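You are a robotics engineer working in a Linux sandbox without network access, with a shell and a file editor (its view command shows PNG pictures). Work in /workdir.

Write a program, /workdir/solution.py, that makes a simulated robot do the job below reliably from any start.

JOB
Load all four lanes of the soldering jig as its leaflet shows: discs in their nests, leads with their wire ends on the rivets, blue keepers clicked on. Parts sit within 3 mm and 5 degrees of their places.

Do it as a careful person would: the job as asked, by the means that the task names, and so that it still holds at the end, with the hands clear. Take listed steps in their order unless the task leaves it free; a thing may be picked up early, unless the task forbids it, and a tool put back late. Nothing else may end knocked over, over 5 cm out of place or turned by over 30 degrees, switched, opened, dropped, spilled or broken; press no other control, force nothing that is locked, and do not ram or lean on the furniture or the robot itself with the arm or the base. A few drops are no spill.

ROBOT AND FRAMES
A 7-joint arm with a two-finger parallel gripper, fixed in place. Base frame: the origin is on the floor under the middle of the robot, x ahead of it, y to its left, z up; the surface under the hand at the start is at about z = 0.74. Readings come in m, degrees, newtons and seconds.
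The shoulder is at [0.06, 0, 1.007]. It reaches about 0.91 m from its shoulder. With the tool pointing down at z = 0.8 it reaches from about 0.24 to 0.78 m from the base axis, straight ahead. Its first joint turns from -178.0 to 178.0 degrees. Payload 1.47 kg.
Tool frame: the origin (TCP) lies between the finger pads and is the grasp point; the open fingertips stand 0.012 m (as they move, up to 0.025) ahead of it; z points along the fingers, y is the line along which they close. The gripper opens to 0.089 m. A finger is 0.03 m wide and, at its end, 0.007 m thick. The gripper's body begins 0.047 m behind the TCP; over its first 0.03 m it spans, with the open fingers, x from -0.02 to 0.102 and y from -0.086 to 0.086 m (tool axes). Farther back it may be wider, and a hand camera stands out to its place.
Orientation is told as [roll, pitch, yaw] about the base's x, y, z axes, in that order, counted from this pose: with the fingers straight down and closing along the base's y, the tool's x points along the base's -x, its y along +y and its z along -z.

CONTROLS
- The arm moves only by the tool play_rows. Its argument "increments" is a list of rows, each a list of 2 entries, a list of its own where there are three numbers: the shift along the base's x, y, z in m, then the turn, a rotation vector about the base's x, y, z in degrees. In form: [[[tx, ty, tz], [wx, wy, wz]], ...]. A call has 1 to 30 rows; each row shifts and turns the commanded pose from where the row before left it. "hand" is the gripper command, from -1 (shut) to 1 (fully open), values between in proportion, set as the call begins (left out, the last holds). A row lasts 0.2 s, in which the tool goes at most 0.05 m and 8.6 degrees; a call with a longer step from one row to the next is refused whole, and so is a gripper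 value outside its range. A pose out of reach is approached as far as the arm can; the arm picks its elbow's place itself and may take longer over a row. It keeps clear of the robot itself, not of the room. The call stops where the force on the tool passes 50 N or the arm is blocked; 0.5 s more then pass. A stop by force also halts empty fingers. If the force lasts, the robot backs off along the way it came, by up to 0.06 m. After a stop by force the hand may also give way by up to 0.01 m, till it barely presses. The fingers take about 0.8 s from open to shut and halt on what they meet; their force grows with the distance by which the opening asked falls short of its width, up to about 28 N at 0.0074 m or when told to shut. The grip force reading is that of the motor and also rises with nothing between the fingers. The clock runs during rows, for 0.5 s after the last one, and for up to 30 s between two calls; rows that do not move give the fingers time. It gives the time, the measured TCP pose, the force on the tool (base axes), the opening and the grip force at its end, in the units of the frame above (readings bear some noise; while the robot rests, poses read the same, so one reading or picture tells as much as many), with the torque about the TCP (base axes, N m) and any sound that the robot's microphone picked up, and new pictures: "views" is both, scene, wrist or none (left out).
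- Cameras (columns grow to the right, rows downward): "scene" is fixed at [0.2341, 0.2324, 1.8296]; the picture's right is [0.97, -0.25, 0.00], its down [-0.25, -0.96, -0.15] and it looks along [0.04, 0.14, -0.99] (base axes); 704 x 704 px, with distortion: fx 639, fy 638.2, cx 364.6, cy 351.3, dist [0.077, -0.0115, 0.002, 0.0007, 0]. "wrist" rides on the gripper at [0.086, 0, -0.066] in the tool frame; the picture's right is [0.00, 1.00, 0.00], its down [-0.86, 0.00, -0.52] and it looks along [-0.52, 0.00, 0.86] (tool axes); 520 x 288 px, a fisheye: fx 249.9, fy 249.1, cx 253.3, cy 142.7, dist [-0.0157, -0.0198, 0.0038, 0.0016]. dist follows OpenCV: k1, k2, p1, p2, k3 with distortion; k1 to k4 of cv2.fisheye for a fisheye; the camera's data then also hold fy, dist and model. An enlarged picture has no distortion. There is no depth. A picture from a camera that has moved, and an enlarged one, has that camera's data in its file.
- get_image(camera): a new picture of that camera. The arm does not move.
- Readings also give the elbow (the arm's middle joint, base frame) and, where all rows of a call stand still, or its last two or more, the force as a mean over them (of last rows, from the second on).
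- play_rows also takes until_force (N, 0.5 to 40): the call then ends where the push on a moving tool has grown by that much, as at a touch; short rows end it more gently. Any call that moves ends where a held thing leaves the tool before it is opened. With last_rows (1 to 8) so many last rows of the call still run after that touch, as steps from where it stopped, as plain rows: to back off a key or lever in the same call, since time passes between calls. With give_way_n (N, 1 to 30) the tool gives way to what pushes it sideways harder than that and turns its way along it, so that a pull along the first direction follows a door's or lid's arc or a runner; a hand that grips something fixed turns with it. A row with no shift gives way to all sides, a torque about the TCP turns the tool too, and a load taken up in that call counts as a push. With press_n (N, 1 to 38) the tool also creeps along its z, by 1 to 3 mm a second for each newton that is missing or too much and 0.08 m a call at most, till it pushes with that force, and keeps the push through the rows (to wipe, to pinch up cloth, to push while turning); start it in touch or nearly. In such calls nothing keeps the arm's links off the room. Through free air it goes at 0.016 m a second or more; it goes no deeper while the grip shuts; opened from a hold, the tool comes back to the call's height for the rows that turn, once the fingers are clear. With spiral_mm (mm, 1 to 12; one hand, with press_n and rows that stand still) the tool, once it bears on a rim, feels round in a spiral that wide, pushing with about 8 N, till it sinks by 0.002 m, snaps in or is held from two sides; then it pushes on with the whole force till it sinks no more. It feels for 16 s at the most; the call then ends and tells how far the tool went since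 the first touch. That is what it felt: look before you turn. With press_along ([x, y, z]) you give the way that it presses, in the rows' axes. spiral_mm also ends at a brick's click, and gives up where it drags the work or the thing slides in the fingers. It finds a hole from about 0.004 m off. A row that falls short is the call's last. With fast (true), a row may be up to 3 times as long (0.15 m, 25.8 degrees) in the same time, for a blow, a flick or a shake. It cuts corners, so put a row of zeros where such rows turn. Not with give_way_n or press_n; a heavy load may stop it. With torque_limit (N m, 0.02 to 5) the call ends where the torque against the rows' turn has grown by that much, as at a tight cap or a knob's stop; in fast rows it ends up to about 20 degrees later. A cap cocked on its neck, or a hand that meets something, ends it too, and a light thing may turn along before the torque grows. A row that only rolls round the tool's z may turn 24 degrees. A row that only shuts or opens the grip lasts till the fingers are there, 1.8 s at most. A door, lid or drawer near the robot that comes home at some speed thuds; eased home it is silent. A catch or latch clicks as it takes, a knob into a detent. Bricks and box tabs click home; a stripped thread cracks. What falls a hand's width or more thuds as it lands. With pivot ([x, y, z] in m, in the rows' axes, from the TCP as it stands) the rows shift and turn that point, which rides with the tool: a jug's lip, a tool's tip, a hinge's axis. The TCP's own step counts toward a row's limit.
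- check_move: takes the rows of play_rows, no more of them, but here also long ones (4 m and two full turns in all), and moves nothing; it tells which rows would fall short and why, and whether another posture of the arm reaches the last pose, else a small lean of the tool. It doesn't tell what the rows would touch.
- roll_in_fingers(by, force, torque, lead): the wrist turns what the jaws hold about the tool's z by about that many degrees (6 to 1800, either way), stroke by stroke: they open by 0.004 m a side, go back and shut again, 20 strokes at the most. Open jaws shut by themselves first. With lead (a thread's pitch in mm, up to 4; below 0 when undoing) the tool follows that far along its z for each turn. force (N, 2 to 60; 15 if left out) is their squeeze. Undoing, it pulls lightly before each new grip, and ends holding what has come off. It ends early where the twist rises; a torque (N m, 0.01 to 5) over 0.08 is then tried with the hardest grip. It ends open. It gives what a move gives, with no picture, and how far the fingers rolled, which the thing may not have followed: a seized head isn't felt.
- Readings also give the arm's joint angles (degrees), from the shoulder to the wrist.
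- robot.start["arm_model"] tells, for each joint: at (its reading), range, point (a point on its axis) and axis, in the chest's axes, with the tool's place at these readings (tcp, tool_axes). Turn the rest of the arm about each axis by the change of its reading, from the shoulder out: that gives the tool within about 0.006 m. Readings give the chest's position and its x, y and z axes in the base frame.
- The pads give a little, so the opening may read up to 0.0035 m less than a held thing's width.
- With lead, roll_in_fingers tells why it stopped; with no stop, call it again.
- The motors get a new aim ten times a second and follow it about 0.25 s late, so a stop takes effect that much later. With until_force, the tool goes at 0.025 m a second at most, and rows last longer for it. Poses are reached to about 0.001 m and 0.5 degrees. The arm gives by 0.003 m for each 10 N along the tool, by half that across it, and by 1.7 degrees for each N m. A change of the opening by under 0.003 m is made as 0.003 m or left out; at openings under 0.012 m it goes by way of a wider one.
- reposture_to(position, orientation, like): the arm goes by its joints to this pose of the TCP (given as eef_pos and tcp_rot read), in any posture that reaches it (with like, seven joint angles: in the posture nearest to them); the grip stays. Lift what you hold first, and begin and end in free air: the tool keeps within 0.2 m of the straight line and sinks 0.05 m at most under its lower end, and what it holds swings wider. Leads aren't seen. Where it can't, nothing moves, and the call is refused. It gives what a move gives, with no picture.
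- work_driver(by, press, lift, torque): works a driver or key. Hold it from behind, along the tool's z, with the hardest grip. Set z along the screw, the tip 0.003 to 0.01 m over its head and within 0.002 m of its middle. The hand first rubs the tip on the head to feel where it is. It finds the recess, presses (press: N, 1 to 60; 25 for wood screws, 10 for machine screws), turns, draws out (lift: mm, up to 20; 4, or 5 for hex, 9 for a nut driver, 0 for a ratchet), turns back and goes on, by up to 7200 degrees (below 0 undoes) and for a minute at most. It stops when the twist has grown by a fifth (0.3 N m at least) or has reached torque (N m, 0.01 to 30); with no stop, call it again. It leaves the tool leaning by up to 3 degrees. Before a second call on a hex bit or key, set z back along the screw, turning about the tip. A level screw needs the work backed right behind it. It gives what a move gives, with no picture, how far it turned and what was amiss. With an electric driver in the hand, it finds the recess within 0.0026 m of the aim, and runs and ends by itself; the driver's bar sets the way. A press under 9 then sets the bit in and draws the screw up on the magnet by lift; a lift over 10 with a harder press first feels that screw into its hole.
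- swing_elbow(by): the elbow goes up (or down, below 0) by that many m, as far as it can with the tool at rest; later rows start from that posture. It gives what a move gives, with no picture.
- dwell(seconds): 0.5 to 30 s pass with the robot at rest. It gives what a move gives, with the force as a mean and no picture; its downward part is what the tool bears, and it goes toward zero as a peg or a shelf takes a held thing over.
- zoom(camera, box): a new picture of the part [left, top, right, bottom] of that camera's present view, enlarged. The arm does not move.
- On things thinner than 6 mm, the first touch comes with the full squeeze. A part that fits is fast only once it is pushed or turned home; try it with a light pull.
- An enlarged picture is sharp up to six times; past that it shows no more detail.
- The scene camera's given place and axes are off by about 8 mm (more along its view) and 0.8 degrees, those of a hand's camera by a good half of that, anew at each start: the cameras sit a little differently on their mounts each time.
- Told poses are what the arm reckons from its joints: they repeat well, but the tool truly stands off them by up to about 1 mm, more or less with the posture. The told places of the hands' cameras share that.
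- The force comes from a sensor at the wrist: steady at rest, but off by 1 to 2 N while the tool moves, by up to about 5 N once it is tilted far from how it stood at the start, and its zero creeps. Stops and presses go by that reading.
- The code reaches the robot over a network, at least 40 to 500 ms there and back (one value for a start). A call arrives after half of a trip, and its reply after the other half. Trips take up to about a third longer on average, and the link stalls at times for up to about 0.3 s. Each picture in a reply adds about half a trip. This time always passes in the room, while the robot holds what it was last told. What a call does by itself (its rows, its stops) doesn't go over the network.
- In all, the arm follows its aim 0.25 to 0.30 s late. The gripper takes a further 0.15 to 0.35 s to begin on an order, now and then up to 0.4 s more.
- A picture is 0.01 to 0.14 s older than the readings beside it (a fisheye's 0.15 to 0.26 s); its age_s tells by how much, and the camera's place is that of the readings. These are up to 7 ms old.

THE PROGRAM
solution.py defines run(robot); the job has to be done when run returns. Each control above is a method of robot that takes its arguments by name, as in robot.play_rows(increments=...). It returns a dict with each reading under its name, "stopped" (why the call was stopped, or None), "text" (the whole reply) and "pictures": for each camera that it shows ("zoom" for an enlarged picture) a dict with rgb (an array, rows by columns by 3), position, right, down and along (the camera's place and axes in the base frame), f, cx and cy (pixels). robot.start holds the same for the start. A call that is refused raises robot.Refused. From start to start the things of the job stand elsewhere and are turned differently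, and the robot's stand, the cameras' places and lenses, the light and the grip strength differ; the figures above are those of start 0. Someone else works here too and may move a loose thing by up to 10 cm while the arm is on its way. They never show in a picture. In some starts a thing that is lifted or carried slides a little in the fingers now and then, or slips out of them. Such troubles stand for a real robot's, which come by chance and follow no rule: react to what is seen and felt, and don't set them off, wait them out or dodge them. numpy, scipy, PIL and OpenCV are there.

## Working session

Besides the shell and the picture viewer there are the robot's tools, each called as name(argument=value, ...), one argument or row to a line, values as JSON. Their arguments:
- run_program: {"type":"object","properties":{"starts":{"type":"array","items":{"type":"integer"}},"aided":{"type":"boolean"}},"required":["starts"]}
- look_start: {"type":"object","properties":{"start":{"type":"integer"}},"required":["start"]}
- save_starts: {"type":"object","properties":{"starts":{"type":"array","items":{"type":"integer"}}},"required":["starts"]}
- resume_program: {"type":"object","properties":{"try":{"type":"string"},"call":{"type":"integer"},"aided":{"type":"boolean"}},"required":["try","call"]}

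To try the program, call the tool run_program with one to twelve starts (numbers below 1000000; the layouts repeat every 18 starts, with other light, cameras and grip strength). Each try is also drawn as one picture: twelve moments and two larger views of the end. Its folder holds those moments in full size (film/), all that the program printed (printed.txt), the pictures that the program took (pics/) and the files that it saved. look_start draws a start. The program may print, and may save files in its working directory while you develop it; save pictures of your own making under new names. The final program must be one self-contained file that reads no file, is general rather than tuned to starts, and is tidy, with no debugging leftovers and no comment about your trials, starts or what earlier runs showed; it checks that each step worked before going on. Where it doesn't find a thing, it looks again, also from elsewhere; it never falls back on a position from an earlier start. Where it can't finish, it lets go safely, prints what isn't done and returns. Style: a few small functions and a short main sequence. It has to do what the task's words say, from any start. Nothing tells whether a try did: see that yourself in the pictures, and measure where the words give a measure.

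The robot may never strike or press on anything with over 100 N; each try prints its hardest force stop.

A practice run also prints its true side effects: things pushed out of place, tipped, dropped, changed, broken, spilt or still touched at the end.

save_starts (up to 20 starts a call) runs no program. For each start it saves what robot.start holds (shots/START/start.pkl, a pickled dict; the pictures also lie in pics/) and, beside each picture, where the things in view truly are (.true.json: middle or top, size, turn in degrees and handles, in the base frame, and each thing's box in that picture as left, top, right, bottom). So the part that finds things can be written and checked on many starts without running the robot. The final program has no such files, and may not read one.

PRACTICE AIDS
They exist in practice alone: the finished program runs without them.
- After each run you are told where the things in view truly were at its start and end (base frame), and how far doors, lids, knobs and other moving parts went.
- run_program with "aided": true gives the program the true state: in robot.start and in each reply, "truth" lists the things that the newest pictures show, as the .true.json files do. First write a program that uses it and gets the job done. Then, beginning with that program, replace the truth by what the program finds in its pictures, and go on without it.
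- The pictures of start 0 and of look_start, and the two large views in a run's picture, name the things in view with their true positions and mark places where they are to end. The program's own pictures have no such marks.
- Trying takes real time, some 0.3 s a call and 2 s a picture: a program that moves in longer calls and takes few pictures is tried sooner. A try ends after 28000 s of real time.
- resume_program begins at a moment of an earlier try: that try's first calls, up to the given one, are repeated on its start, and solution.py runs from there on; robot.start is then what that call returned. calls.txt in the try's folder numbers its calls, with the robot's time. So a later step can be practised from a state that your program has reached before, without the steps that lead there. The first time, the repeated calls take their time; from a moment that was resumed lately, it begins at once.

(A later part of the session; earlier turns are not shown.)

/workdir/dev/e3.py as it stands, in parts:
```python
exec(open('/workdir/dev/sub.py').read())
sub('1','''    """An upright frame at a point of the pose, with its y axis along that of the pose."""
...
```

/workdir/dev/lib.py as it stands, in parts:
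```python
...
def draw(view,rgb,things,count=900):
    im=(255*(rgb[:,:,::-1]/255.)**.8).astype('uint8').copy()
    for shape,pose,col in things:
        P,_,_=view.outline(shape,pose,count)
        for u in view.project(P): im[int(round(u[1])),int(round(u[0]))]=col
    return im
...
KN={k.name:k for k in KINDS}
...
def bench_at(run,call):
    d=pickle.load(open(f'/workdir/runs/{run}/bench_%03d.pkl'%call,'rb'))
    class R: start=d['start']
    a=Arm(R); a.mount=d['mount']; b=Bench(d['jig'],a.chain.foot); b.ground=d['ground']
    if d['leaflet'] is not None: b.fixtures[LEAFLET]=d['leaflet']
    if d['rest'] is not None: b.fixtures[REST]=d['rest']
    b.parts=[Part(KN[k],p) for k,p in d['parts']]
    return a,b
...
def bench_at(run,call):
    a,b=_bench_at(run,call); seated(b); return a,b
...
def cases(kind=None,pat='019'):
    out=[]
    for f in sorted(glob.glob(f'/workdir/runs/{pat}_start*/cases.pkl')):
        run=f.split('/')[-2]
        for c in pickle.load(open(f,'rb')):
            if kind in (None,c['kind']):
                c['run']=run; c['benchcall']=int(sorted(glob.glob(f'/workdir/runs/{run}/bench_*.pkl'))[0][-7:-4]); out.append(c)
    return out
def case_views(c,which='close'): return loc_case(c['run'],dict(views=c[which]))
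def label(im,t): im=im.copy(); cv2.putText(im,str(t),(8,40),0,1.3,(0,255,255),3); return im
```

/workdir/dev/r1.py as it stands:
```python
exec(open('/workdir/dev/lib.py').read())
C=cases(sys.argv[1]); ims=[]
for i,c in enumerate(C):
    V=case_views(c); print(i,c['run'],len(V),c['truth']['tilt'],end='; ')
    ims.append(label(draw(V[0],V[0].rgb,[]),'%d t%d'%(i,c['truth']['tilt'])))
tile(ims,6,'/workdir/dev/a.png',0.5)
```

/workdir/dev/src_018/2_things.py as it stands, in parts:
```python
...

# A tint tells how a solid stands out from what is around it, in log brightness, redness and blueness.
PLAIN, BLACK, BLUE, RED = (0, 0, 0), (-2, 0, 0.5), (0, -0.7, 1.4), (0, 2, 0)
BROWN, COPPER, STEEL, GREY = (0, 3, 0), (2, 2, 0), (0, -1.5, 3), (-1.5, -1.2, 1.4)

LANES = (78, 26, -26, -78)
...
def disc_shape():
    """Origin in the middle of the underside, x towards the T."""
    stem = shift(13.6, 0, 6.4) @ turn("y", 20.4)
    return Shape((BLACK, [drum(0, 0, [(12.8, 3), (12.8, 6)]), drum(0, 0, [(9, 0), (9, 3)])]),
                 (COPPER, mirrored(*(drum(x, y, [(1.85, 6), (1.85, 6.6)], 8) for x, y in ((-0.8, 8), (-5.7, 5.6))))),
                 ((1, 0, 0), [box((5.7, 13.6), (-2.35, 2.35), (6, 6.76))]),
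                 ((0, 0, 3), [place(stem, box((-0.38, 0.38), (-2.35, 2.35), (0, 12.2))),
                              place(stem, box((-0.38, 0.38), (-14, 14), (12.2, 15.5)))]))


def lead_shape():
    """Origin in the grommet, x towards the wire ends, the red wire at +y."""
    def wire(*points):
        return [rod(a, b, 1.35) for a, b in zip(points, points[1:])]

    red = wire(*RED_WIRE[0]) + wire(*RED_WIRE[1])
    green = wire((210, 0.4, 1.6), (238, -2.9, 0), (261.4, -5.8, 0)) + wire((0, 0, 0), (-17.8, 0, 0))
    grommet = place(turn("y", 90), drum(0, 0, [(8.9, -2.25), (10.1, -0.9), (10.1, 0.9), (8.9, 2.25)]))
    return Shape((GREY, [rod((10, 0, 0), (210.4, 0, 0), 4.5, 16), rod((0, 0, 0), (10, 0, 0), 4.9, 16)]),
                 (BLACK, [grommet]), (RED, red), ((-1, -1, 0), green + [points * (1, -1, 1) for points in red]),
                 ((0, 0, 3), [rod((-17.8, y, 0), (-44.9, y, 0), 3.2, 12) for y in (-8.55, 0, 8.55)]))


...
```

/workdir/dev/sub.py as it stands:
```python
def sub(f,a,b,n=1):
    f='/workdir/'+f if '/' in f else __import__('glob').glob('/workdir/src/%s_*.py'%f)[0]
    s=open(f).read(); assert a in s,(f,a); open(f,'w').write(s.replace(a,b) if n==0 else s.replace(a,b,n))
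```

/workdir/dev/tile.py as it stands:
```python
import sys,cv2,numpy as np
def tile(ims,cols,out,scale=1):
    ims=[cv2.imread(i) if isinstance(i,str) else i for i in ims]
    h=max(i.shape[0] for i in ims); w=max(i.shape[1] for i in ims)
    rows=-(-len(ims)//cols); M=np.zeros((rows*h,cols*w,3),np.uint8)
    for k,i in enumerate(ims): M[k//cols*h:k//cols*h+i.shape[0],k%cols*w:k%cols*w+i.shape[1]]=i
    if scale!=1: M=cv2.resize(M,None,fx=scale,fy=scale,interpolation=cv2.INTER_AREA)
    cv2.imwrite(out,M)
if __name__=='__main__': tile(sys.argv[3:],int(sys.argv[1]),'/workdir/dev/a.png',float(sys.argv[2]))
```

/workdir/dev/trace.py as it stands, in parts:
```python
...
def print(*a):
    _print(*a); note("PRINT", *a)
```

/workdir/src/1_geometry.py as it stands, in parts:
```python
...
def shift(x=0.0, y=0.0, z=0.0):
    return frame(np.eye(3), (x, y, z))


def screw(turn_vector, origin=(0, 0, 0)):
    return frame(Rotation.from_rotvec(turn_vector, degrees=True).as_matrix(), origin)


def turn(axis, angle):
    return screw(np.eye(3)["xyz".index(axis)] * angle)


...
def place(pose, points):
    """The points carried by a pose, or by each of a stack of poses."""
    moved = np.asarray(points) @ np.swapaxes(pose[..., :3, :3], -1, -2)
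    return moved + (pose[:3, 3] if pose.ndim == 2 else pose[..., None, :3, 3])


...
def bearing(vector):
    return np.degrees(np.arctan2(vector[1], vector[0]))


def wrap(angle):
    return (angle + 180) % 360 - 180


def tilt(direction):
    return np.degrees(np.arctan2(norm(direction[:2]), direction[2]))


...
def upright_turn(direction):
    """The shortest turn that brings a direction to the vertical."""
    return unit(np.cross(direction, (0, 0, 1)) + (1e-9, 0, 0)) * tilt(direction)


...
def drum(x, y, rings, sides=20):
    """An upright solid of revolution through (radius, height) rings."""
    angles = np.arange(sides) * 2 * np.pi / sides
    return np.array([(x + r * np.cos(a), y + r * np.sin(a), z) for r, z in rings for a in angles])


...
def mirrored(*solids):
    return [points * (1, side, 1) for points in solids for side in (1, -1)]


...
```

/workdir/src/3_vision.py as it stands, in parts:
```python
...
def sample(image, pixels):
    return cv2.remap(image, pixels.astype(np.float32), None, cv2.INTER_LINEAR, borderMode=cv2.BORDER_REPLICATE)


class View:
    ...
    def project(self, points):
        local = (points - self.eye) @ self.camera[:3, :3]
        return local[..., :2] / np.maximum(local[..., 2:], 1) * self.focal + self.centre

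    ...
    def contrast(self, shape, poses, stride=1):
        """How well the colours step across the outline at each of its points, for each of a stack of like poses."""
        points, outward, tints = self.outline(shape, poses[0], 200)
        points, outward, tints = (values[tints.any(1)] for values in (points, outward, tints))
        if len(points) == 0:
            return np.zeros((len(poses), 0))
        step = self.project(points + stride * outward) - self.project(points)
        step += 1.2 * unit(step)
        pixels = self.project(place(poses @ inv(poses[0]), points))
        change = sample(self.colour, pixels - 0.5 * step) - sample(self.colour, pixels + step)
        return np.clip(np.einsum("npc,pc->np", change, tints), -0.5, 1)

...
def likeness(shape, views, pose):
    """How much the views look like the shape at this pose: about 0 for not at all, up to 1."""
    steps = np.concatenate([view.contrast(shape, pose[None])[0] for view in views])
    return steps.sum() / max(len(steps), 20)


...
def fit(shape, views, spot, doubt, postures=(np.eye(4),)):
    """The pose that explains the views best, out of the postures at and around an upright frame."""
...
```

View /workdir/dev/a.png

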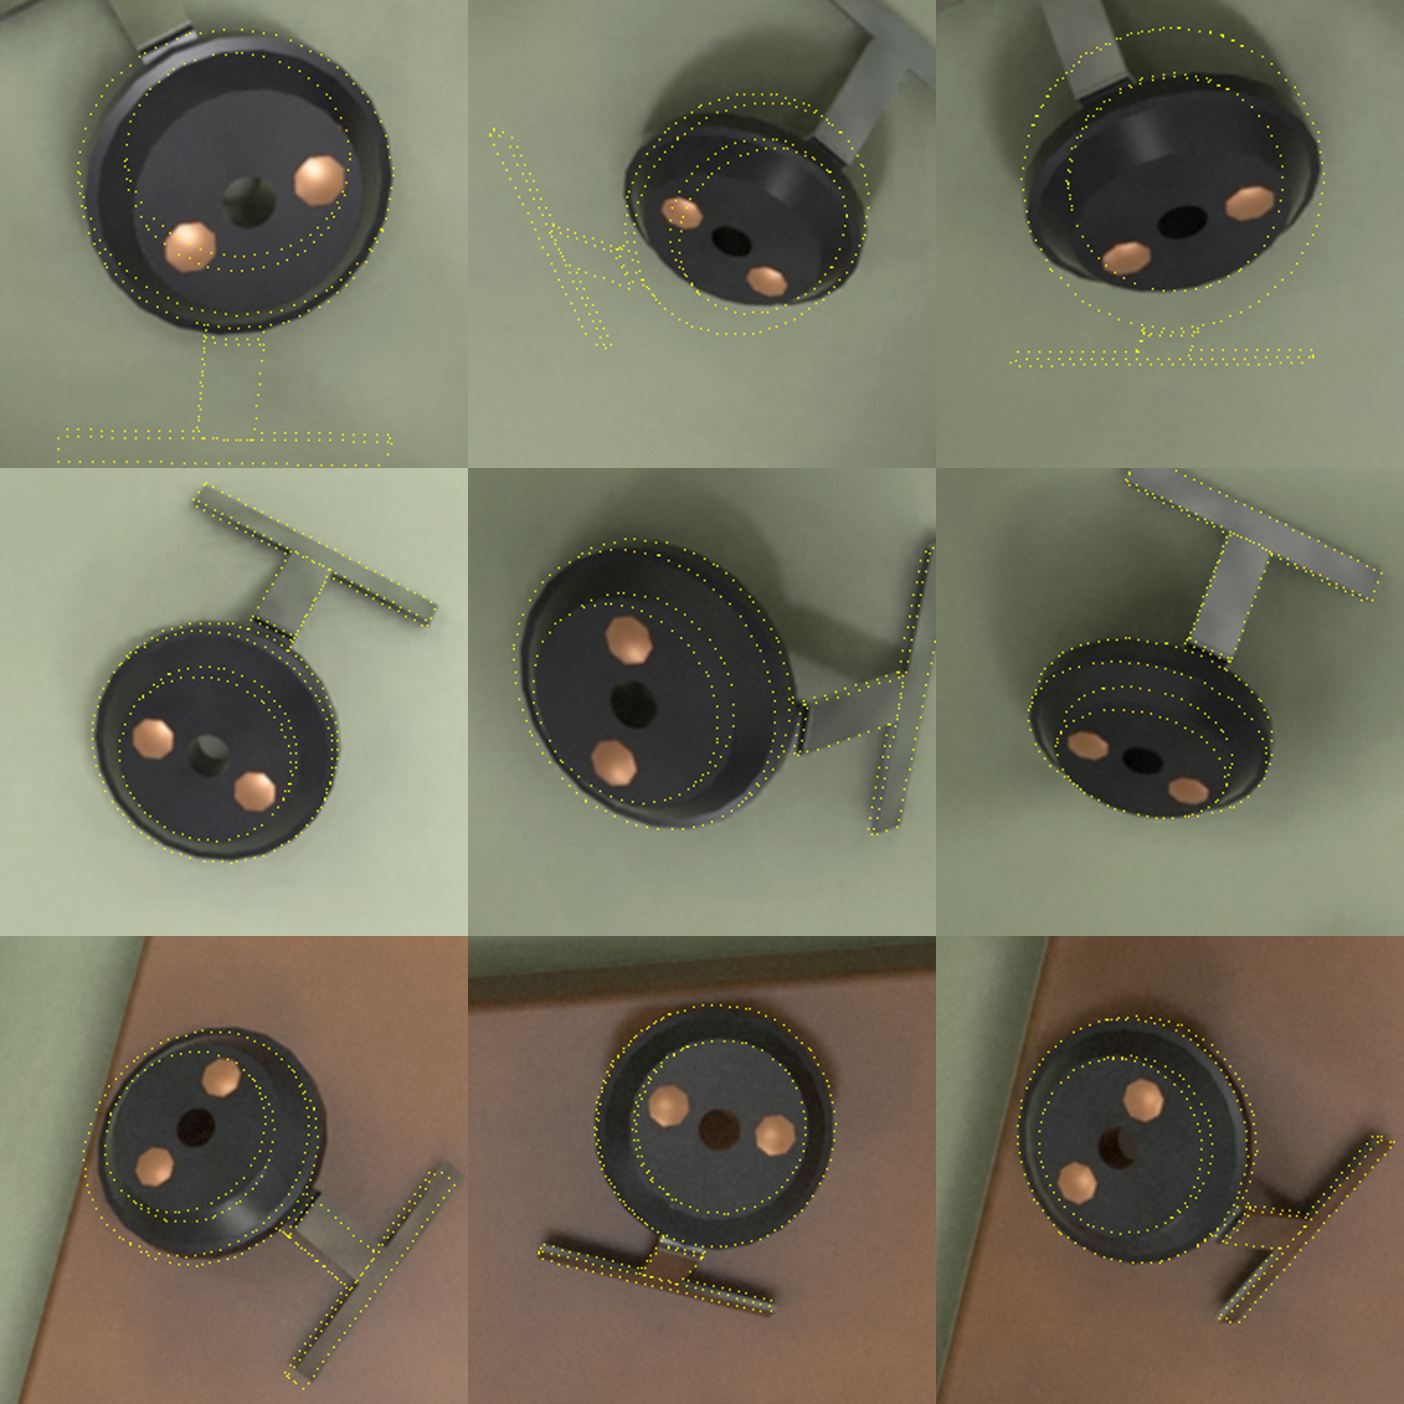

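View /workdir/dev/b.png

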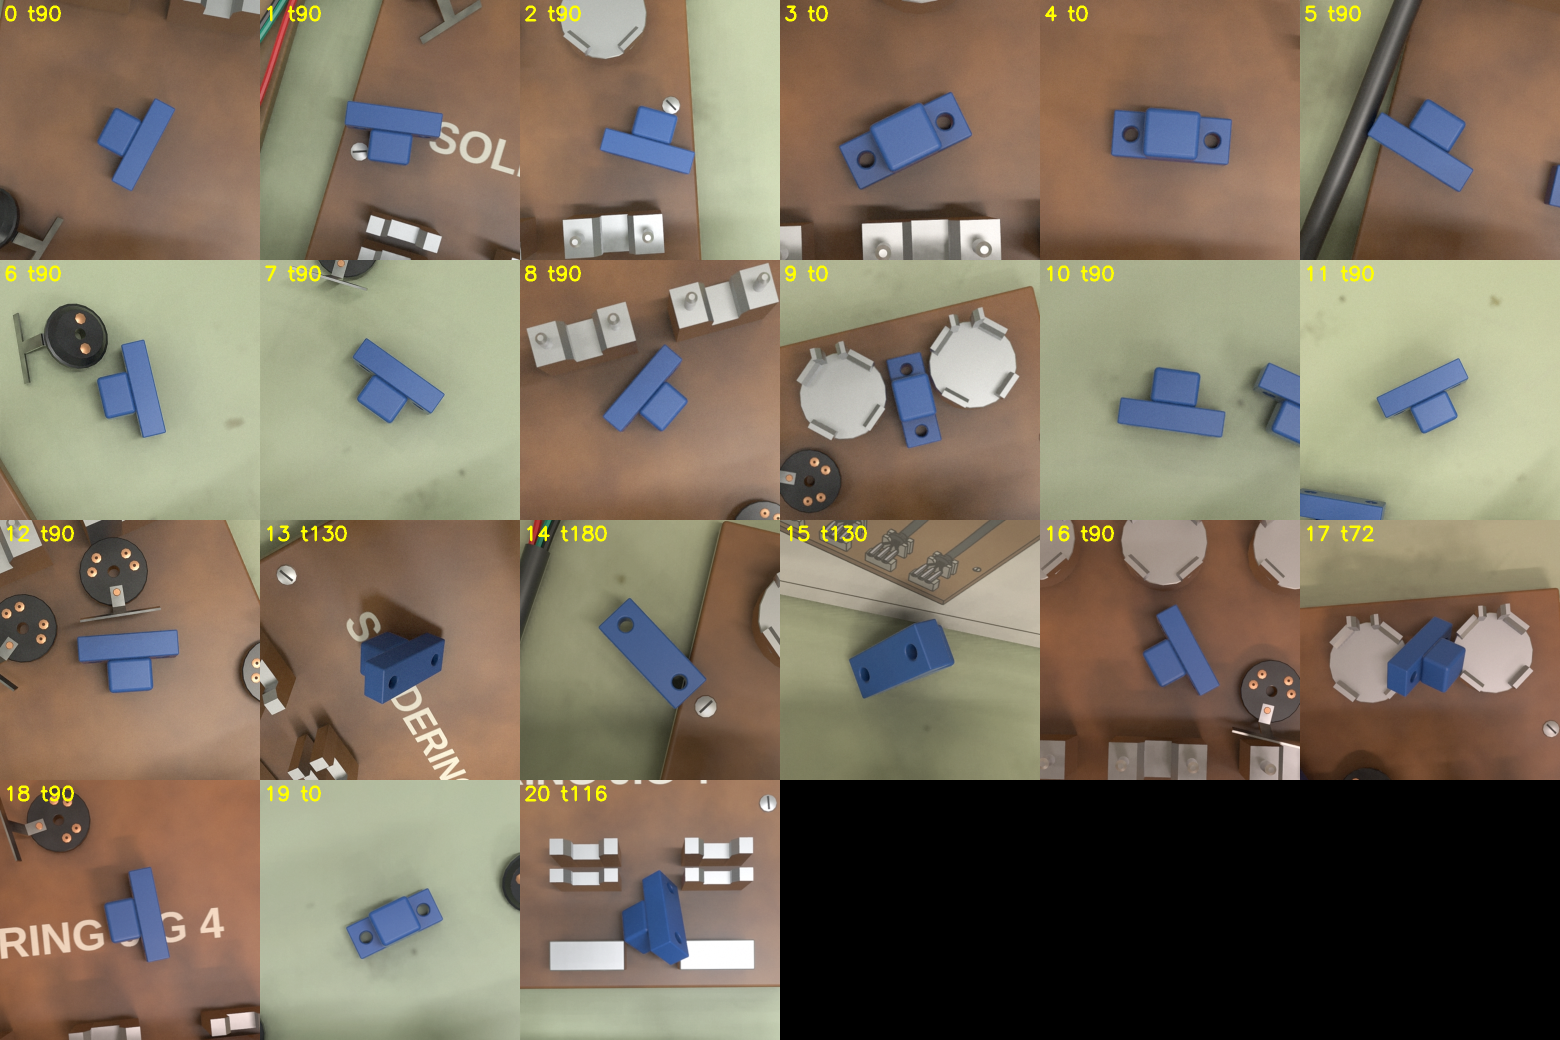

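```bash
cd /workdir; cat > dev/r3.py <<'EOF'
exec(open('/workdir/dev/lib.py').read())
C=cases('disc')
for i in (24,1,7,2):
    c=C[i]; V=case_views(c); a,b=bench_at(c['run'],c['benchcall'])
    spot=shift(*c['centre'])@shift(z=4)
    P=[turn('z',y)@turn('y',-154.9)@shift(*-DISC.shape.middle*(1,1,.4)) for y in range(0,360,20)]
    p=fit(DISC.shape,V,spot,(2,2,8,4,4,5),P); print(i,tilt(p[:3,2]),bearing(p[:3,0]),c['truth']['yaw'],place(inv(p),c['centre']))
    g=np.arange(-9,9,.1); G=np.dstack([*np.meshgrid(g,g),np.zeros((len(g),)*2)])
    for v in V:
        m=(sample(v.colour,v.project(place(p,G)))[...,1]>0.2).astype('uint8')
        n,l,s,ce=cv2.connectedComponentsWithStats(m)
        print('  ',[(*(ce[k]*.1-9).round(1).tolist(),round(float(np.sqrt(s[k,4]/np.pi)*.1),1)) for k in range(1,n) if s[k,4]>500])
EOF
python3 dev/r3.py; python3 dev/r1.py lead
```

```text
24 153.3970230760224 -2.183881464534503 178.0 [2.6  0.47 9.53]
   [(-0.7, -5.7, 2.3), (-0.8, 6.0, 2.3)]
   [(-0.7, -6.1, 2.4), (-0.7, 5.6, 2.4)]
   [(-0.4, -6.1, 2.3), (-0.3, 5.6, 2.3)]
   [(-0.5, -5.9, 2.5), (-0.5, 5.7, 2.4)]
   [(-1.2, -5.9, 2.4), (-1.2, 5.8, 2.4)]
1 154.31433257505117 -66.63409830725696 114.0 [ 3.47 -0.59 11.33]
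   [(-0.1, -6.9, 2.3), (1.0, -1.0, 1.9), (-0.2, 4.7, 2.3), (-7.6, 6.7, 1.5)]
   [(-8.1, -6.7, 1.8), (-0.3, -7.0, 2.4), (-0.4, 4.6, 2.4)]
   [(-0.6, -5.8, 2.3), (0.4, 0.1, 2.1), (-0.7, 5.9, 2.2)]
   [(-1.0, -5.6, 2.3), (-0.2, 0.5, 1.8), (-1.0, 6.0, 2.3)]
   [(-1.1, -6.0, 2.4), (-1.2, 5.5, 2.4)]
7 152.7166969078875 134.7595628280323 -109.0 [2.67 3.48 8.59]
   [(6.9, -6.3, 2.1), (-5.2, -1.1, 2.3)]
   [(7.1, -4.8, 2.0), (-4.3, -2.4, 2.1)]
   [(6.3, -6.1, 2.0), (-3.1, -1.7, 2.1)]
   [(6.9, -7.1, 2.1), (-3.2, -0.3, 2.2)]
2 156.1767804785476 84.65848380558444 -95.0 [ 3.   -0.5  11.16]
   [(-7.4, -7.1, 1.5), (-1.6, -6.0, 2.3), (-0.6, -0.2, 2.0), (-1.7, 5.7, 2.2)]
   [(-7.4, -7.7, 1.8), (-1.0, -5.7, 2.5), (-7.6, 6.8, 2.1), (-1.1, 5.9, 2.5)]
   [(-7.3, -7.0, 2.2), (-1.0, -6.1, 2.4), (0.2, 0.0, 1.8), (-6.8, 6.8, 1.8), (-1.1, 5.5, 2.3)]
   [(-7.2, -6.6, 1.5), (-0.7, -6.2, 2.3), (0.3, -0.4, 2.0), (-7.1, 6.9, 2.0), (-0.7, 5.4, 2.2)]
0 019_start1 5 14; 1 019_start1 5 156; 2 019_start1 5 59; 3 019_start10 5 2; 4 019_start10 5 54; 5 019_start10 5 5; 6 019_start13 5 172; 7 019_start13 5 5; 8 019_start13 5 4; 9 019_start15 5 176; 10 019_start15 5 173; 11 019_start15 5 135; 12 019_start3 5 22; 13 019_start3 5 60; 14 019_start3 5 2; 15 019_start4 5 29; 16 019_start4 5 106; 17 019_start6 5 179; 18 019_start6 5 170; 19 019_start8 5 18; 20 019_start8 5 11; 21 019_start8 5 171; 
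```

View /workdir/dev/a.png

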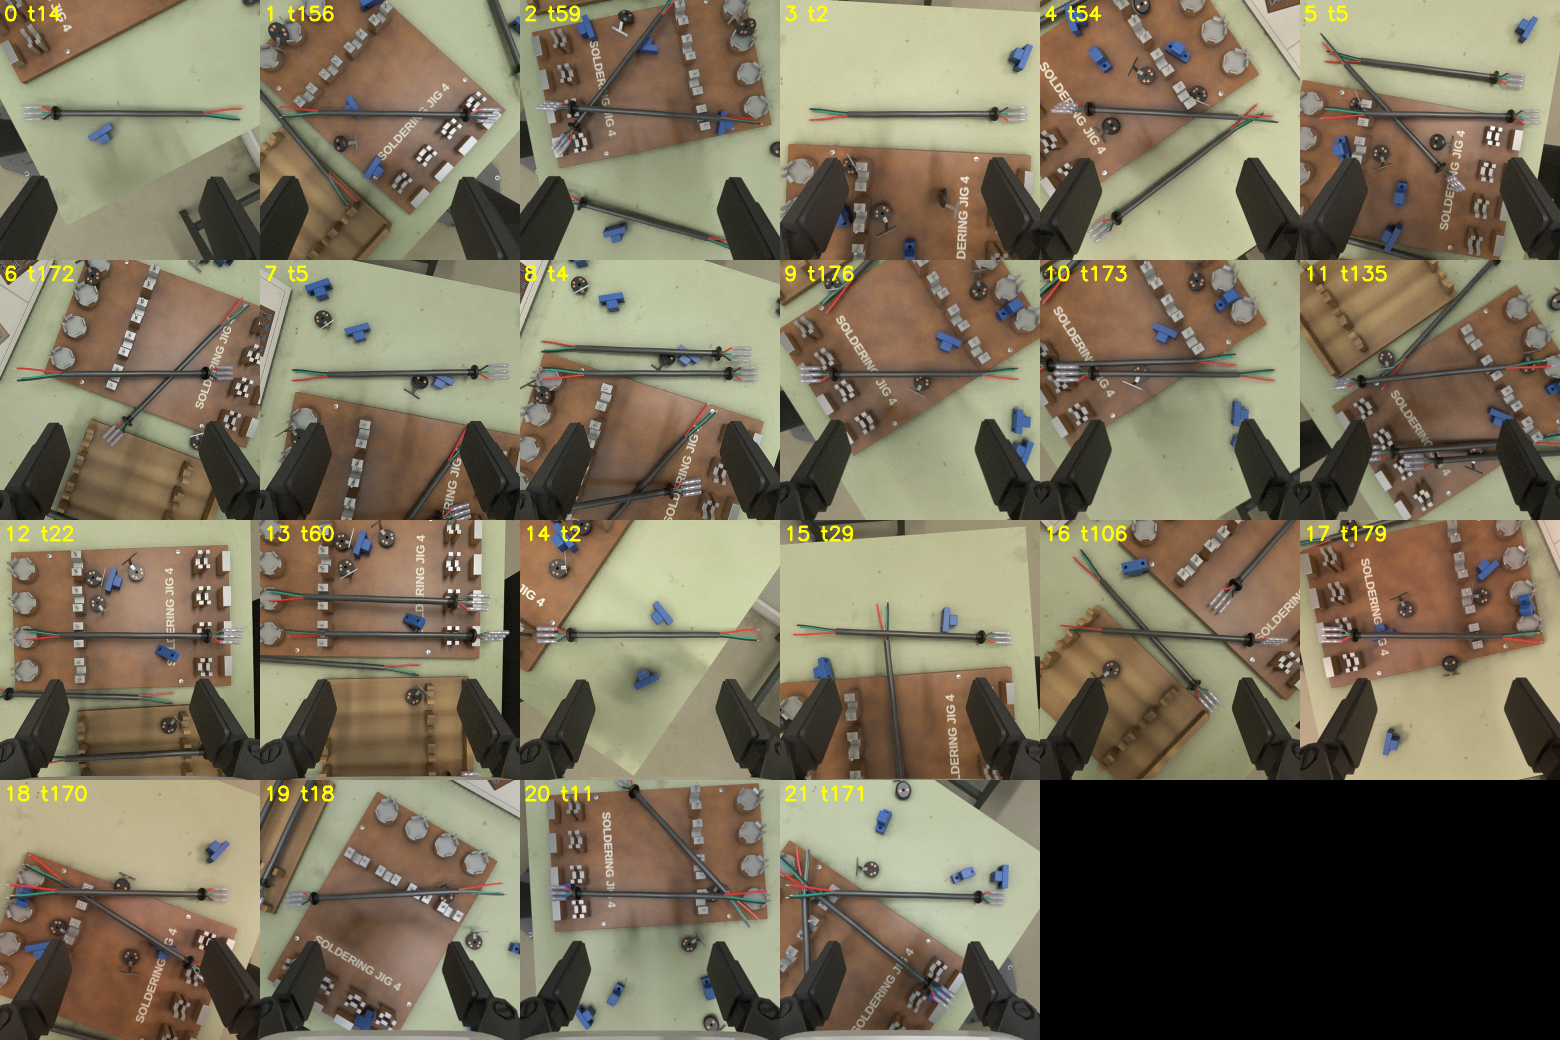

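```bash
cd /workdir; python3 - <<'EOF'
exec(open('/workdir/dev/sub.py').read())
sub('2','''# A tint tells how a solid stands out from what is around it, in log brightness, redness and blueness.
PLAIN, BLACK, BLUE, RED = (0, 0, 0), (-2, 0, 0.5), (0, -0.7, 1.4), (0, 2, 0)
BROWN, COPPER, STEEL, GREY = (0, 3, 0), (2, 2, 0), (0, -1.5, 3), (-1.5, -1.2, 1.4)
''','''# A tint tells how a solid stands out from what is around it: in log brightness, redness, blueness, or just anyhow.
PLAIN, BLACK, BLUE, RED = (0, 0, 0, 0), (-2, 0, 0.5, 0), (0, -0.7, 1.4, 0), (0, 2, 0, 0)
BROWN, COPPER, STEEL, GREY = (0, 3, 0, 0), (2, 2, 0, 0), (0, -1.5, 3, 0), (-1.5, -1.2, 1.4, 0)
GREEN, SHINY, SLEEVE = (-1, -1, 0, 0), (0, 0, 3, 0), (0, 0, 3, 0)
''')
sub('2','''[drum(0, 0, [(12.8, 3), (12.8, 6)]), drum(0, 0, [(9, 0), (9, 3)])]),
                 (COPPER, mirrored(*(drum(x, y, [(1.85, 6), (1.85, 6.6)], 8) for x, y in ((-0.8, 8), (-5.7, 5.6))))),
                 ((1, 0, 0), [box''','''[drum(0, 0, [(9.3, 0), (12.8, 4), (12.8, 6)])]),
                 (COPPER, mirrored(*(drum(x, y, [(1.85, 6), (1.85, 6.6)], 8) for x, y in ((-0.8, 8), (-5.7, 5.6))),
                                   drum(-0.7, 5.85, [(2.3, -0.1), (2.3, 0)], 8))),
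                 ((1, 0, 0, 0), [box''')
sub('2','((0, 0, 3), [place(stem','(SHINY, [place(stem')
sub('2','((-1, -1, 0), green','(GREEN, green')
sub('2','((0, 0, 3), [rod','(SLEEVE, [rod')
sub('3','''        return np.clip(np.einsum("npc,pc->np", change, tints), -0.5, 1)''','''        return np.clip(np.einsum("npc,pc->np", np.dstack([change, norm(change, axis=2)]), tints), -0.5, 1)''')
EOF
cat > dev/r4.py <<'EOF'
exec(open('/workdir/dev/lib.py').read())
C=cases('disc'); ims=[]
for i in (5,24,25):
    c=C[i]; V=case_views(c); a,b=bench_at(c['run'],c['benchcall'])
    def ups(n): 
        z=np.linspace(1,-1,n); a=np.arange(n)*2.39996; return np.c_[np.sqrt(1-z*z)*np.cos(a),np.sqrt(1-z*z)*np.sin(a),z]
    P=[turn('z',y)@screw(upright_turn(u))@shift(-3.1,0,-10.7) for u in ups(40) for y in range(0,360,30)]
    STAGES=((1,1,30),(0.7,1,10),(0.4,1,4),(0.2,1,1))
    p=fit(DISC.shape,V,shift(*c['centre']),(9,9,9,1,1,1),P); print(tilt(p[:3,2]),place(p,DISC.shape.corners)[:,2].min()-b.jig[2,3],likeness(DISC.shape,V,p),p[2,:3])
    for v in V[:1]+V[-2:]:
        u=v.project(place(p,(5,0,5))).astype(int); im=draw(v,v.rgb,[(DISC.shape,p,(0,255,255))],400)
        ims.append(cv2.resize(im[max(u[1]-130,0):u[1]+130,max(u[0]-130,0):u[0]+130],(520,520),interpolation=cv2.INTER_CUBIC))
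tile(ims,3,'/workdir/dev/a.png',0.9)
EOF
time python3 dev/r4.py
```

```text
87.08385432577738 9.721987419215566 0.5918187 [ 0.96 -0.26  0.05]
154.22890653315486 -0.04746532445642515 0.6415966 [ 0.43 -0.   -0.9 ]
155.30972429757142 0.036706720162669626 0.51579934 [ 0.42 -0.01 -0.91]
real	0m24.808s
user	0m24.805s
sys	0m0.196s
```

View /workdir/dev/a.png

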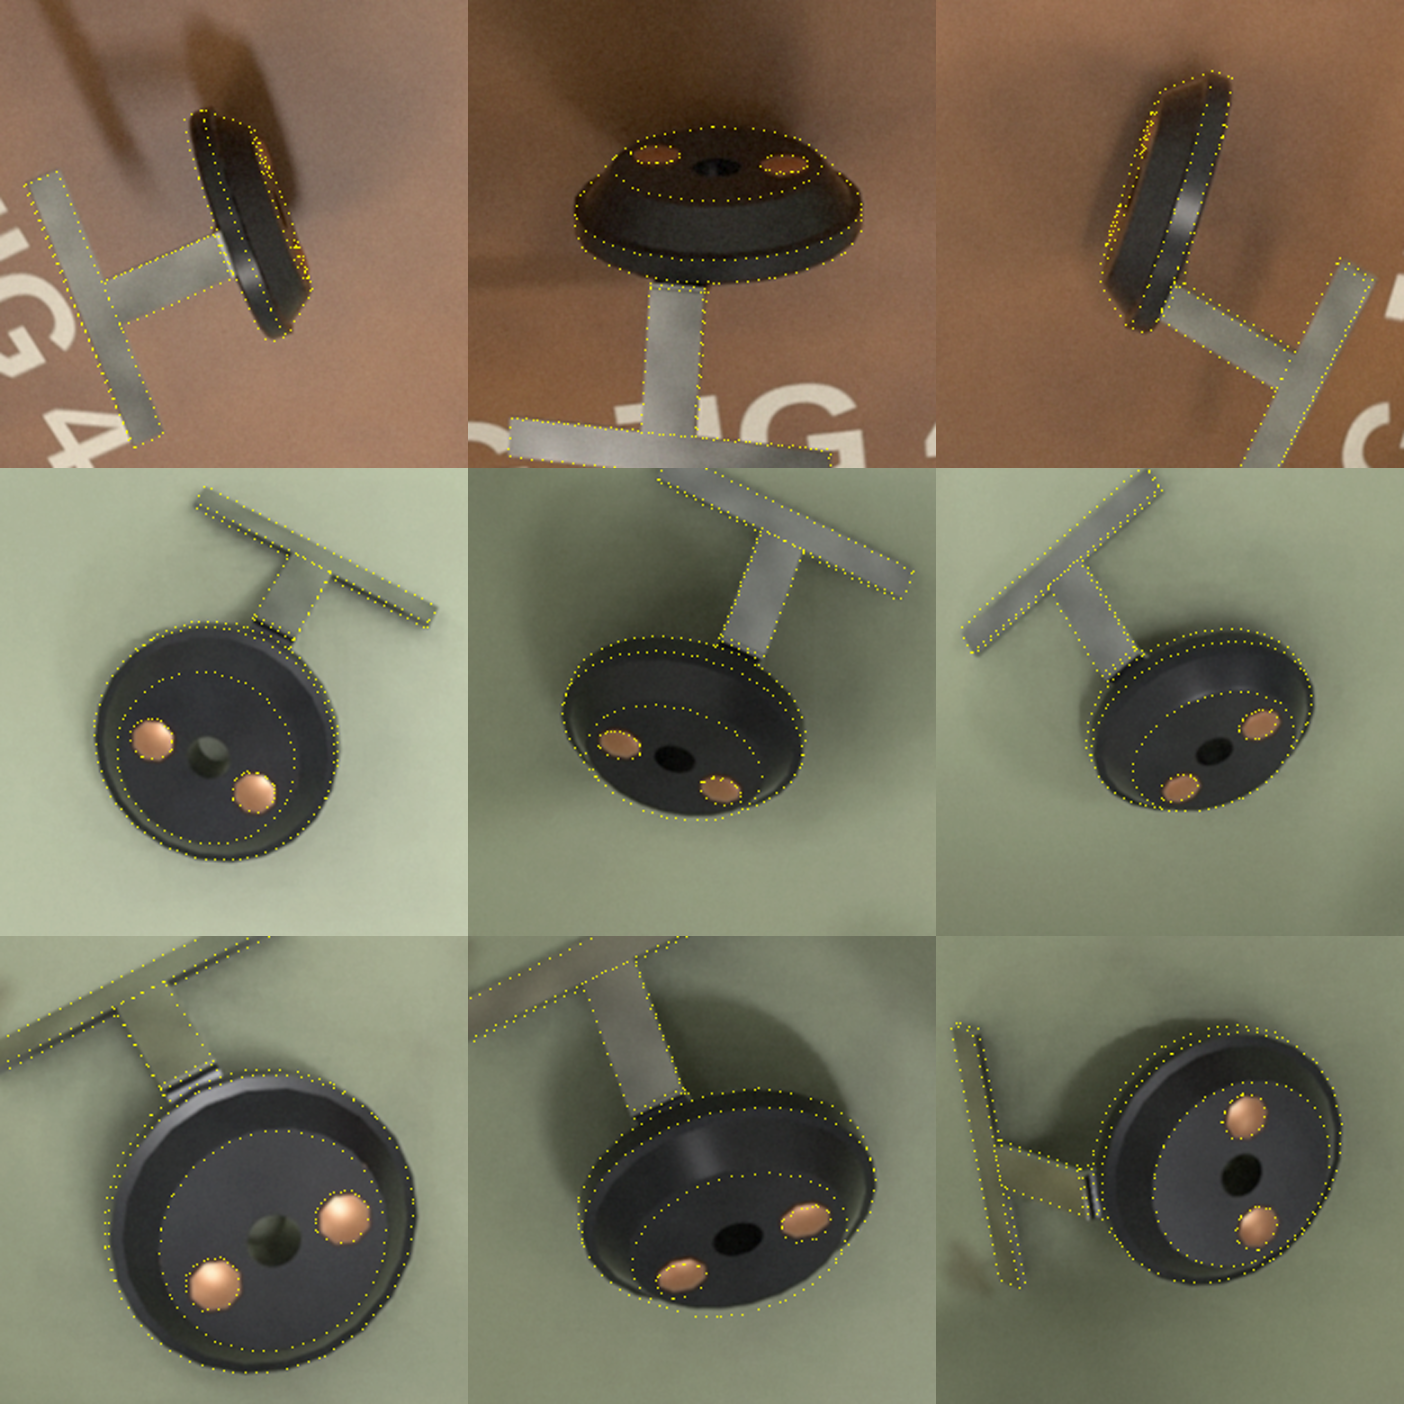

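```bash
cd /workdir; cat > dev/r5.py <<'EOF'
exec(open('/workdir/dev/lib.py').read())
def ups(n): 
    z=np.linspace(1,-1,n); a=np.arange(n)*2.39996; return np.c_[np.sqrt(1-z*z)*np.cos(a),np.sqrt(1-z*z)*np.sin(a),z]
name=sys.argv[1]; k=KN[name]; C=cases(name); mid={'disc':(3.1,0,10.7),'keeper':(0,0,10.4),'lead':(112,0,0)}[name]; refs=[]; ims=[]
STAGES=((1,1,20),(0.7,1,8),(0.4,1,4),(0.2,1,1))
for i,c in enumerate(C):
    V=case_views(c); a,b=bench_at(c['run'],c['benchcall']); t=c['truth']
    if k is LEAD:
        P=[turn('z',t['yaw']+y)@turn('y',p)@turn('x',r)@shift(*np.negative(mid)) for y in (0,180) for p in (-6,-3,0,3,6) for r in range(0,360,20) if abs(abs(wrap(r))-t['tilt'])<25]
        p=fit(k.shape,V,shift(*c['centre']),(1,1,.7,1.5,1.5,1.5),P)
    else:
        P=[turn('z',y)@screw(upright_turn(u))@shift(*np.negative(mid)) for u in ups(80) if abs(tilt(u)-t['tilt'])<15 for y in range(0,360,20)]
        p=fit(k.shape,V,shift(*c['centre']),(7,7,7,1,1,1),P)
    print(i,'tilt',t['tilt'],int(tilt(p[:3,2])),'yaw',int(wrap(bearing(p[:3,0])-t['yaw'])),place(inv(p),c['centre']).round(1),'low %.1f like %.2f'%(place(p,k.shape.corners)[:,2].min()-b.jig[2,3],likeness(k.shape,V,p)),p[2,:3])
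    refs.append(p); ims.append(label(draw(V[0],V[0].rgb,[(k.shape,p,(0,255,255))],900),i))
pickle.dump(refs,open(f'/workdir/dev/refs_{name}.pkl','wb'))
tile(ims,6,f'/workdir/dev/ref_{name}.png',0.5)
EOF
export OMP_NUM_THREADS=1 OPENBLAS_NUM_THREADS=1; (python3 dev/r5.py disc > /tmp/d.txt &  python3 dev/r5.py keeper > /tmp/k.txt;  python3 dev/r5.py lead > /tmp/l.txt; wait); cat /tmp/d.txt /tmp/k.txt /tmp/l.txt
```

```text
0 tilt 38 41 yaw 175 [ 3.   0.8 10.4] low 22.2 like 0.57 [-0.44 -0.49  0.75]
1 tilt 154 154 yaw 179 [ 3.5 -0.5 11.6] low 10.3 like 0.49 [ 0.43 -0.01 -0.9 ]
2 tilt 154 154 yaw 179 [ 2.5 -0.5 11.9] low 10.2 like 0.45 [ 0.44 -0.   -0.9 ]
3 tilt 16 16 yaw -179 [ 3.4 -0.1  9.1] low 10.4 like 0.59 [ 0.27 -0.08  0.96]
4 tilt 0 0 yaw -179 [3.4 1.2 9.4] low 10.0 like 0.62 [ 0.01 -0.    1.  ]
5 tilt 88 87 yaw 175 [ 2.1  0.8 10.6] low 9.7 like 0.59 [ 0.96 -0.26  0.05]
6 tilt 0 0 yaw -179 [ 2.9 -0.5 11. ] low 0.0 like 0.65 [ 0.01 -0.    1.  ]
7 tilt 154 154 yaw -179 [ 3.7 -1.2 11. ] low 0.4 like 0.58 [ 0.42  0.   -0.91]
8 tilt 8 8 yaw -179 [ 2.5 -0.1 11.2] low 19.5 like 0.53 [ 0.09 -0.13  0.99]
9 tilt 0 0 yaw -179 [ 4.1  0.  10. ] low 10.2 like 0.69 [ 0.01 -0.01  1.  ]
10 tilt 154 155 yaw -179 [ 2.9  0.2 11.1] low -0.1 like 0.55 [ 0.42 -0.01 -0.91]
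11 tilt 0 0 yaw 179 [ 3.7  0.2 10.2] low 10.1 like 0.61 [0. 0. 1.]
12 tilt 0 0 yaw -179 [ 3.6 -0.5 10.1] low 0.2 like 0.64 [ 0. -0.  1.]
13 tilt 0 3 yaw -179 [ 2.3 -0.7  9.8] low 9.4 like 0.54 [0.05 0.   1.  ]
14 tilt 0 0 yaw -179 [ 2.8 -0.   8.6] low 8.9 like 0.62 [0.02 0.01 1.  ]
15 tilt 0 1 yaw 178 [ 3.2 -1.1  9.6] low 9.8 like 0.59 [ 0.02 -0.02  1.  ]
16 tilt 0 0 yaw 179 [3.5 0.5 8.9] low 10.6 like 0.63 [0.   0.01 1.  ]
17 tilt 0 0 yaw 179 [ 2.1  1.  10.6] low -0.3 like 0.63 [ 0. -0.  1.]
18 tilt 171 171 yaw -179 [ 3.1 -0.8 11.5] low 10.0 like 0.47 [ 0.02 -0.15 -0.99]
19 tilt 0 0 yaw 179 [ 2.   0.7 10.1] low 8.2 like 0.78 [-0.01  0.    1.  ]
20 tilt 172 171 yaw -179 [ 4.3  1.1 11.6] low -0.2 like 0.42 [ 0.15 -0.01 -0.99]
21 tilt 0 0 yaw 179 [ 3.7 -1.  10.1] low 9.9 like 0.61 [ 0. -0.  1.]
22 tilt 171 171 yaw 179 [ 1.7 -0.5 11.6] low 0.3 like 0.56 [ 0.15  0.   -0.99]
23 tilt 0 0 yaw 179 [ 4.2 -0.6 10.6] low 9.4 like 0.65 [-0.  0.  1.]
24 tilt 154 154 yaw 179 [2.5 0.5 9.8] low -0.1 like 0.64 [ 0.43  0.   -0.9 ]
25 tilt 154 155 yaw 179 [ 3.4 -0.8 10.8] low 0.0 like 0.52 [ 0.42 -0.01 -0.91]
26 tilt 0 0 yaw -179 [ 3.8  1.1 11.1] low 9.8 like 0.58 [ 0.01 -0.    1.  ]
27 tilt 0 0 yaw -179 [ 2.8  1.  11.2] low -0.2 like 0.71 [ 0.01 -0.01  1.  ]
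0 tilt 90 88 yaw 51 [-1.8  0.4  9.9] low 10.5 like 0.69 [1.   0.03 0.03]
1 tilt 90 90 yaw 151 [ 1.9  0.7 10.2] low 11.3 like 0.72 [-1.   -0.01 -0.  ]
2 tilt 90 89 yaw -38 [ 2.2 -0.9 10.3] low 11.2 like 0.66 [-1.    0.02  0.02]
3 tilt 0 1 yaw 90 [0.4 0.1 8.6] low 10.0 like 0.76 [-0.02 -0.    1.  ]
4 tilt 0 0 yaw 90 [-1.  -0.1  8.4] low 10.2 like 0.73 [-0.01  0.    1.  ]
5 tilt 90 89 yaw 80 [ 1.3 -0.4 10.1] low 9.8 like 0.68 [-1.   -0.    0.02]
6 tilt 90 89 yaw -107 [-0.   0.8 10.9] low 0.1 like 0.75 [-1.   -0.    0.01]
7 tilt 90 90 yaw 142 [ 0.1  0.4 12. ] low 0.3 like 0.69 [-1.   -0.01 -0.01]
8 tilt 90 90 yaw -95 [-0.5 -0.1 10.5] low 10.1 like 0.76 [ 1.   -0.   -0.01]
9 tilt 0 0 yaw 90 [0.  0.1 9. ] low 10.4 like 0.65 [0.01 0.   1.  ]
10 tilt 90 88 yaw 144 [-0.6  0.3 10.8] low -0.5 like 0.70 [ 1.   -0.03  0.02]
11 tilt 90 92 yaw 88 [-1.9  0.1 10.6] low 0.4 like 0.63 [ 1.   -0.   -0.04]
12 tilt 90 89 yaw -179 [-0.9 -0.3  9.4] low 9.5 like 0.75 [1.   0.02 0.  ]
13 tilt 130 129 yaw 89 [ 0.4  1.6 11.5] low 10.6 like 0.82 [ 0.   -0.78 -0.63]
14 tilt 180 178 yaw -90 [-1.2  1.2 11.8] low 0.2 like 0.74 [ 0.01 -0.02 -1.  ]
15 tilt 130 129 yaw 89 [-1.8  0.7 10.8] low -0.7 like 0.84 [ 0.    0.77 -0.64]
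16 tilt 90 90 yaw -120 [-0.9  1.1 11.8] low 10.1 like 0.78 [ 1. -0. -0.]
17 tilt 72 72 yaw 32 [0.4 0.2 9.2] low 9.8 like 0.70 [0.72 0.62 0.3 ]
18 tilt 90 89 yaw -109 [ 0.9 -0.4 11.1] low 9.8 like 0.82 [-1.   -0.01  0.02]
19 tilt 0 0 yaw -90 [ 0.2  0.4 11. ] low -0.9 like 0.65 [ 0.01 -0.    1.  ]
20 tilt 116 116 yaw 49 [-0.4  0.4 10.7] low 10.0 like 0.81 [-0.72  0.53 -0.45]
0 tilt 14 20 yaw -178 [108.3   3.9  -0.9] low -0.5 like 0.01 [-0.01 -0.35  0.94]
1 tilt 156 158 yaw 179 [112.3   1.   -2.6] low 3.6 like 0.02 [-0.13 -0.34 -0.93]
2 tilt 59 81 yaw 0 [113.9  -2.1  -2.1] low 7.7 like 0.04 [ 0.1  -0.98  0.14]
3 tilt 2 20 yaw -179 [109.2   3.2   5.7] low -15.9 like 0.01 [ 0.07 -0.35  0.93]
4 tilt 54 61 yaw -1 [111.1  -2.   -0.6] low 0.1 like 0.06 [-0.05  0.87  0.48]
5 tilt 5 20 yaw -179 [114.3  -9.    2. ] low 9.9 like 0.06 [ 0.01 -0.34  0.94]
6 tilt 172 159 yaw 178 [116.6   2.3   0.1] low 20.9 like 0.05 [-0.08  0.34 -0.94]
7 tilt 5 19 yaw 179 [108.7   3.1  -2.2] low 3.6 like 0.00 [-0.05  0.33  0.94]
8 tilt 4 19 yaw 1 [113.2  -2.1  -1.6] low 0.4 like 0.01 [-0.1  -0.32  0.94]
9 tilt 176 159 yaw -178 [112.8   0.2   0.2] low 10.3 like 0.03 [-0.04  0.35 -0.94]
10 tilt 173 159 yaw 179 [105.1   5.9  -2.6] low 2.4 like 0.01 [-0.07 -0.34 -0.94]
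11 tilt 135 121 yaw 178 [106.8   4.4   1.1] low 24.2 like 0.06 [-0.01 -0.85 -0.53]
12 tilt 22 41 yaw 178 [113.1   1.7  -1.5] low 23.7 like 0.05 [-0.05 -0.66  0.75]
13 tilt 60 40 yaw 0 [113.7  -4.5   4.9] low 15.5 like 0.02 [0.03 0.65 0.76]
14 tilt 2 18 yaw -1 [115.7  -6.1   1.1] low -2.4 like 0.06 [-0.04  0.32  0.95]
15 tilt 29 19 yaw -2 [115.2  -1.9  -3.1] low 4.8 like 0.01 [0.04 0.33 0.94]
16 tilt 106 122 yaw -2 [112.1   6.7   4.1] low -6.5 like 0.03 [ 0.07  0.84 -0.53]
17 tilt 179 159 yaw 0 [111.7  -3.1   3.1] low 26.4 like 0.01 [ 0.01  0.35 -0.94]
18 tilt 170 169 yaw -179 [108.   -2.    3.7] low 4.0 like 0.07 [ 0.17  0.03 -0.98]
19 tilt 18 41 yaw 0 [109.3  -1.4   1.6] low 7.4 like 0.05 [ 0.11 -0.65  0.75]
20 tilt 11 1 yaw 0 [114.3   1.2   0.3] low 32.4 like 0.01 [-0.01  0.03  1.  ]
21 tilt 171 176 yaw 179 [110.4   0.5   2.5] low 20.6 like 0.04 [-0.06 -0.01 -1.  ]
```

```bash
cd /workdir; export OMP_NUM_THREADS=1 OPENBLAS_NUM_THREADS=1; sed -i "s/for y in (0,180) for p/for y in (90,270) for p/" dev/r5.py; python3 dev/r5.py lead
```

```text
0 tilt 14 19 yaw 89 [113.3  -1.5  -1.4] low 0.1 like 0.70 [-0.03  0.33  0.94]
1 tilt 156 159 yaw -91 [112.2  -0.4   1.7] low 23.3 like 0.53 [-0.02  0.35 -0.94]
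2 tilt 59 60 yaw 86 [110.3  -0.1   2.1] low 18.9 like 0.44 [-0.06  0.87  0.49]
3 tilt 2 2 yaw 90 [112.5  -0.3  -1.4] low -0.3 like 0.76 [-0.03  0.03  1.  ]
4 tilt 54 60 yaw 87 [113.1   0.5  -0.8] low 1.2 like 0.62 [-0.04 -0.87  0.5 ]
5 tilt 5 3 yaw 89 [112.7  -0.2  -0.3] low 8.8 like 0.63 [ 0.06 -0.02  1.  ]
6 tilt 172 160 yaw -89 [112.8  -1.1  -1.3] low 7.2 like 0.70 [ 0.14 -0.3  -0.94]
7 tilt 5 4 yaw 90 [112.1   0.5   0.7] low -0.9 like 0.68 [-0.08  0.01  1.  ]
8 tilt 4 4 yaw 90 [112.8   0.8   0.8] low -0.0 like 0.71 [ 0.07 -0.01  1.  ]
9 tilt 176 176 yaw -90 [113.1   0.8   1.5] low 11.7 like 0.62 [-0.06  0.01 -1.  ]
10 tilt 173 173 yaw -90 [112.8   0.8   0.6] low -0.5 like 0.62 [-0.12 -0.   -0.99]
11 tilt 135 122 yaw -85 [110.4   2.1  -1.3] low 10.8 like 0.39 [ 0.04  0.85 -0.53]
12 tilt 22 19 yaw 88 [113.8   0.2  -0.7] low 22.0 like 0.64 [-0.07 -0.32  0.94]
13 tilt 60 60 yaw 89 [113.3   0.6  -0.4] low 19.9 like 0.60 [-0.01 -0.87  0.49]
14 tilt 2 19 yaw 89 [113.2   1.   -1.4] low -1.3 like 0.70 [-0.04 -0.33  0.94]
15 tilt 29 21 yaw 87 [111.4  -0.7   0. ] low -0.1 like 0.71 [0.06 0.36 0.93]
16 tilt 106 120 yaw -94 [112.  -0.  -0.] low 5.7 like 0.47 [-0.03 -0.87 -0.5 ]
17 tilt 179 179 yaw -90 [112.9  -1.7   1. ] low 26.0 like 0.62 [-0.01 -0.01 -1.  ]
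18 tilt 170 169 yaw -89 [113.7  -0.8   1.2] low -0.5 like 0.56 [ 0.18  0.03 -0.98]
19 tilt 18 20 yaw 92 [112.3  -0.8  -0.5] low 8.7 like 0.63 [ 0.13 -0.32  0.94]
20 tilt 11 21 yaw 88 [111.9   0.5  -0.7] low 21.6 like 0.68 [0.1  0.35 0.93]
21 tilt 171 158 yaw -90 [112.2  -0.9  -0.9] low -3.3 like 0.68 [ 0.16 -0.32 -0.93]
```

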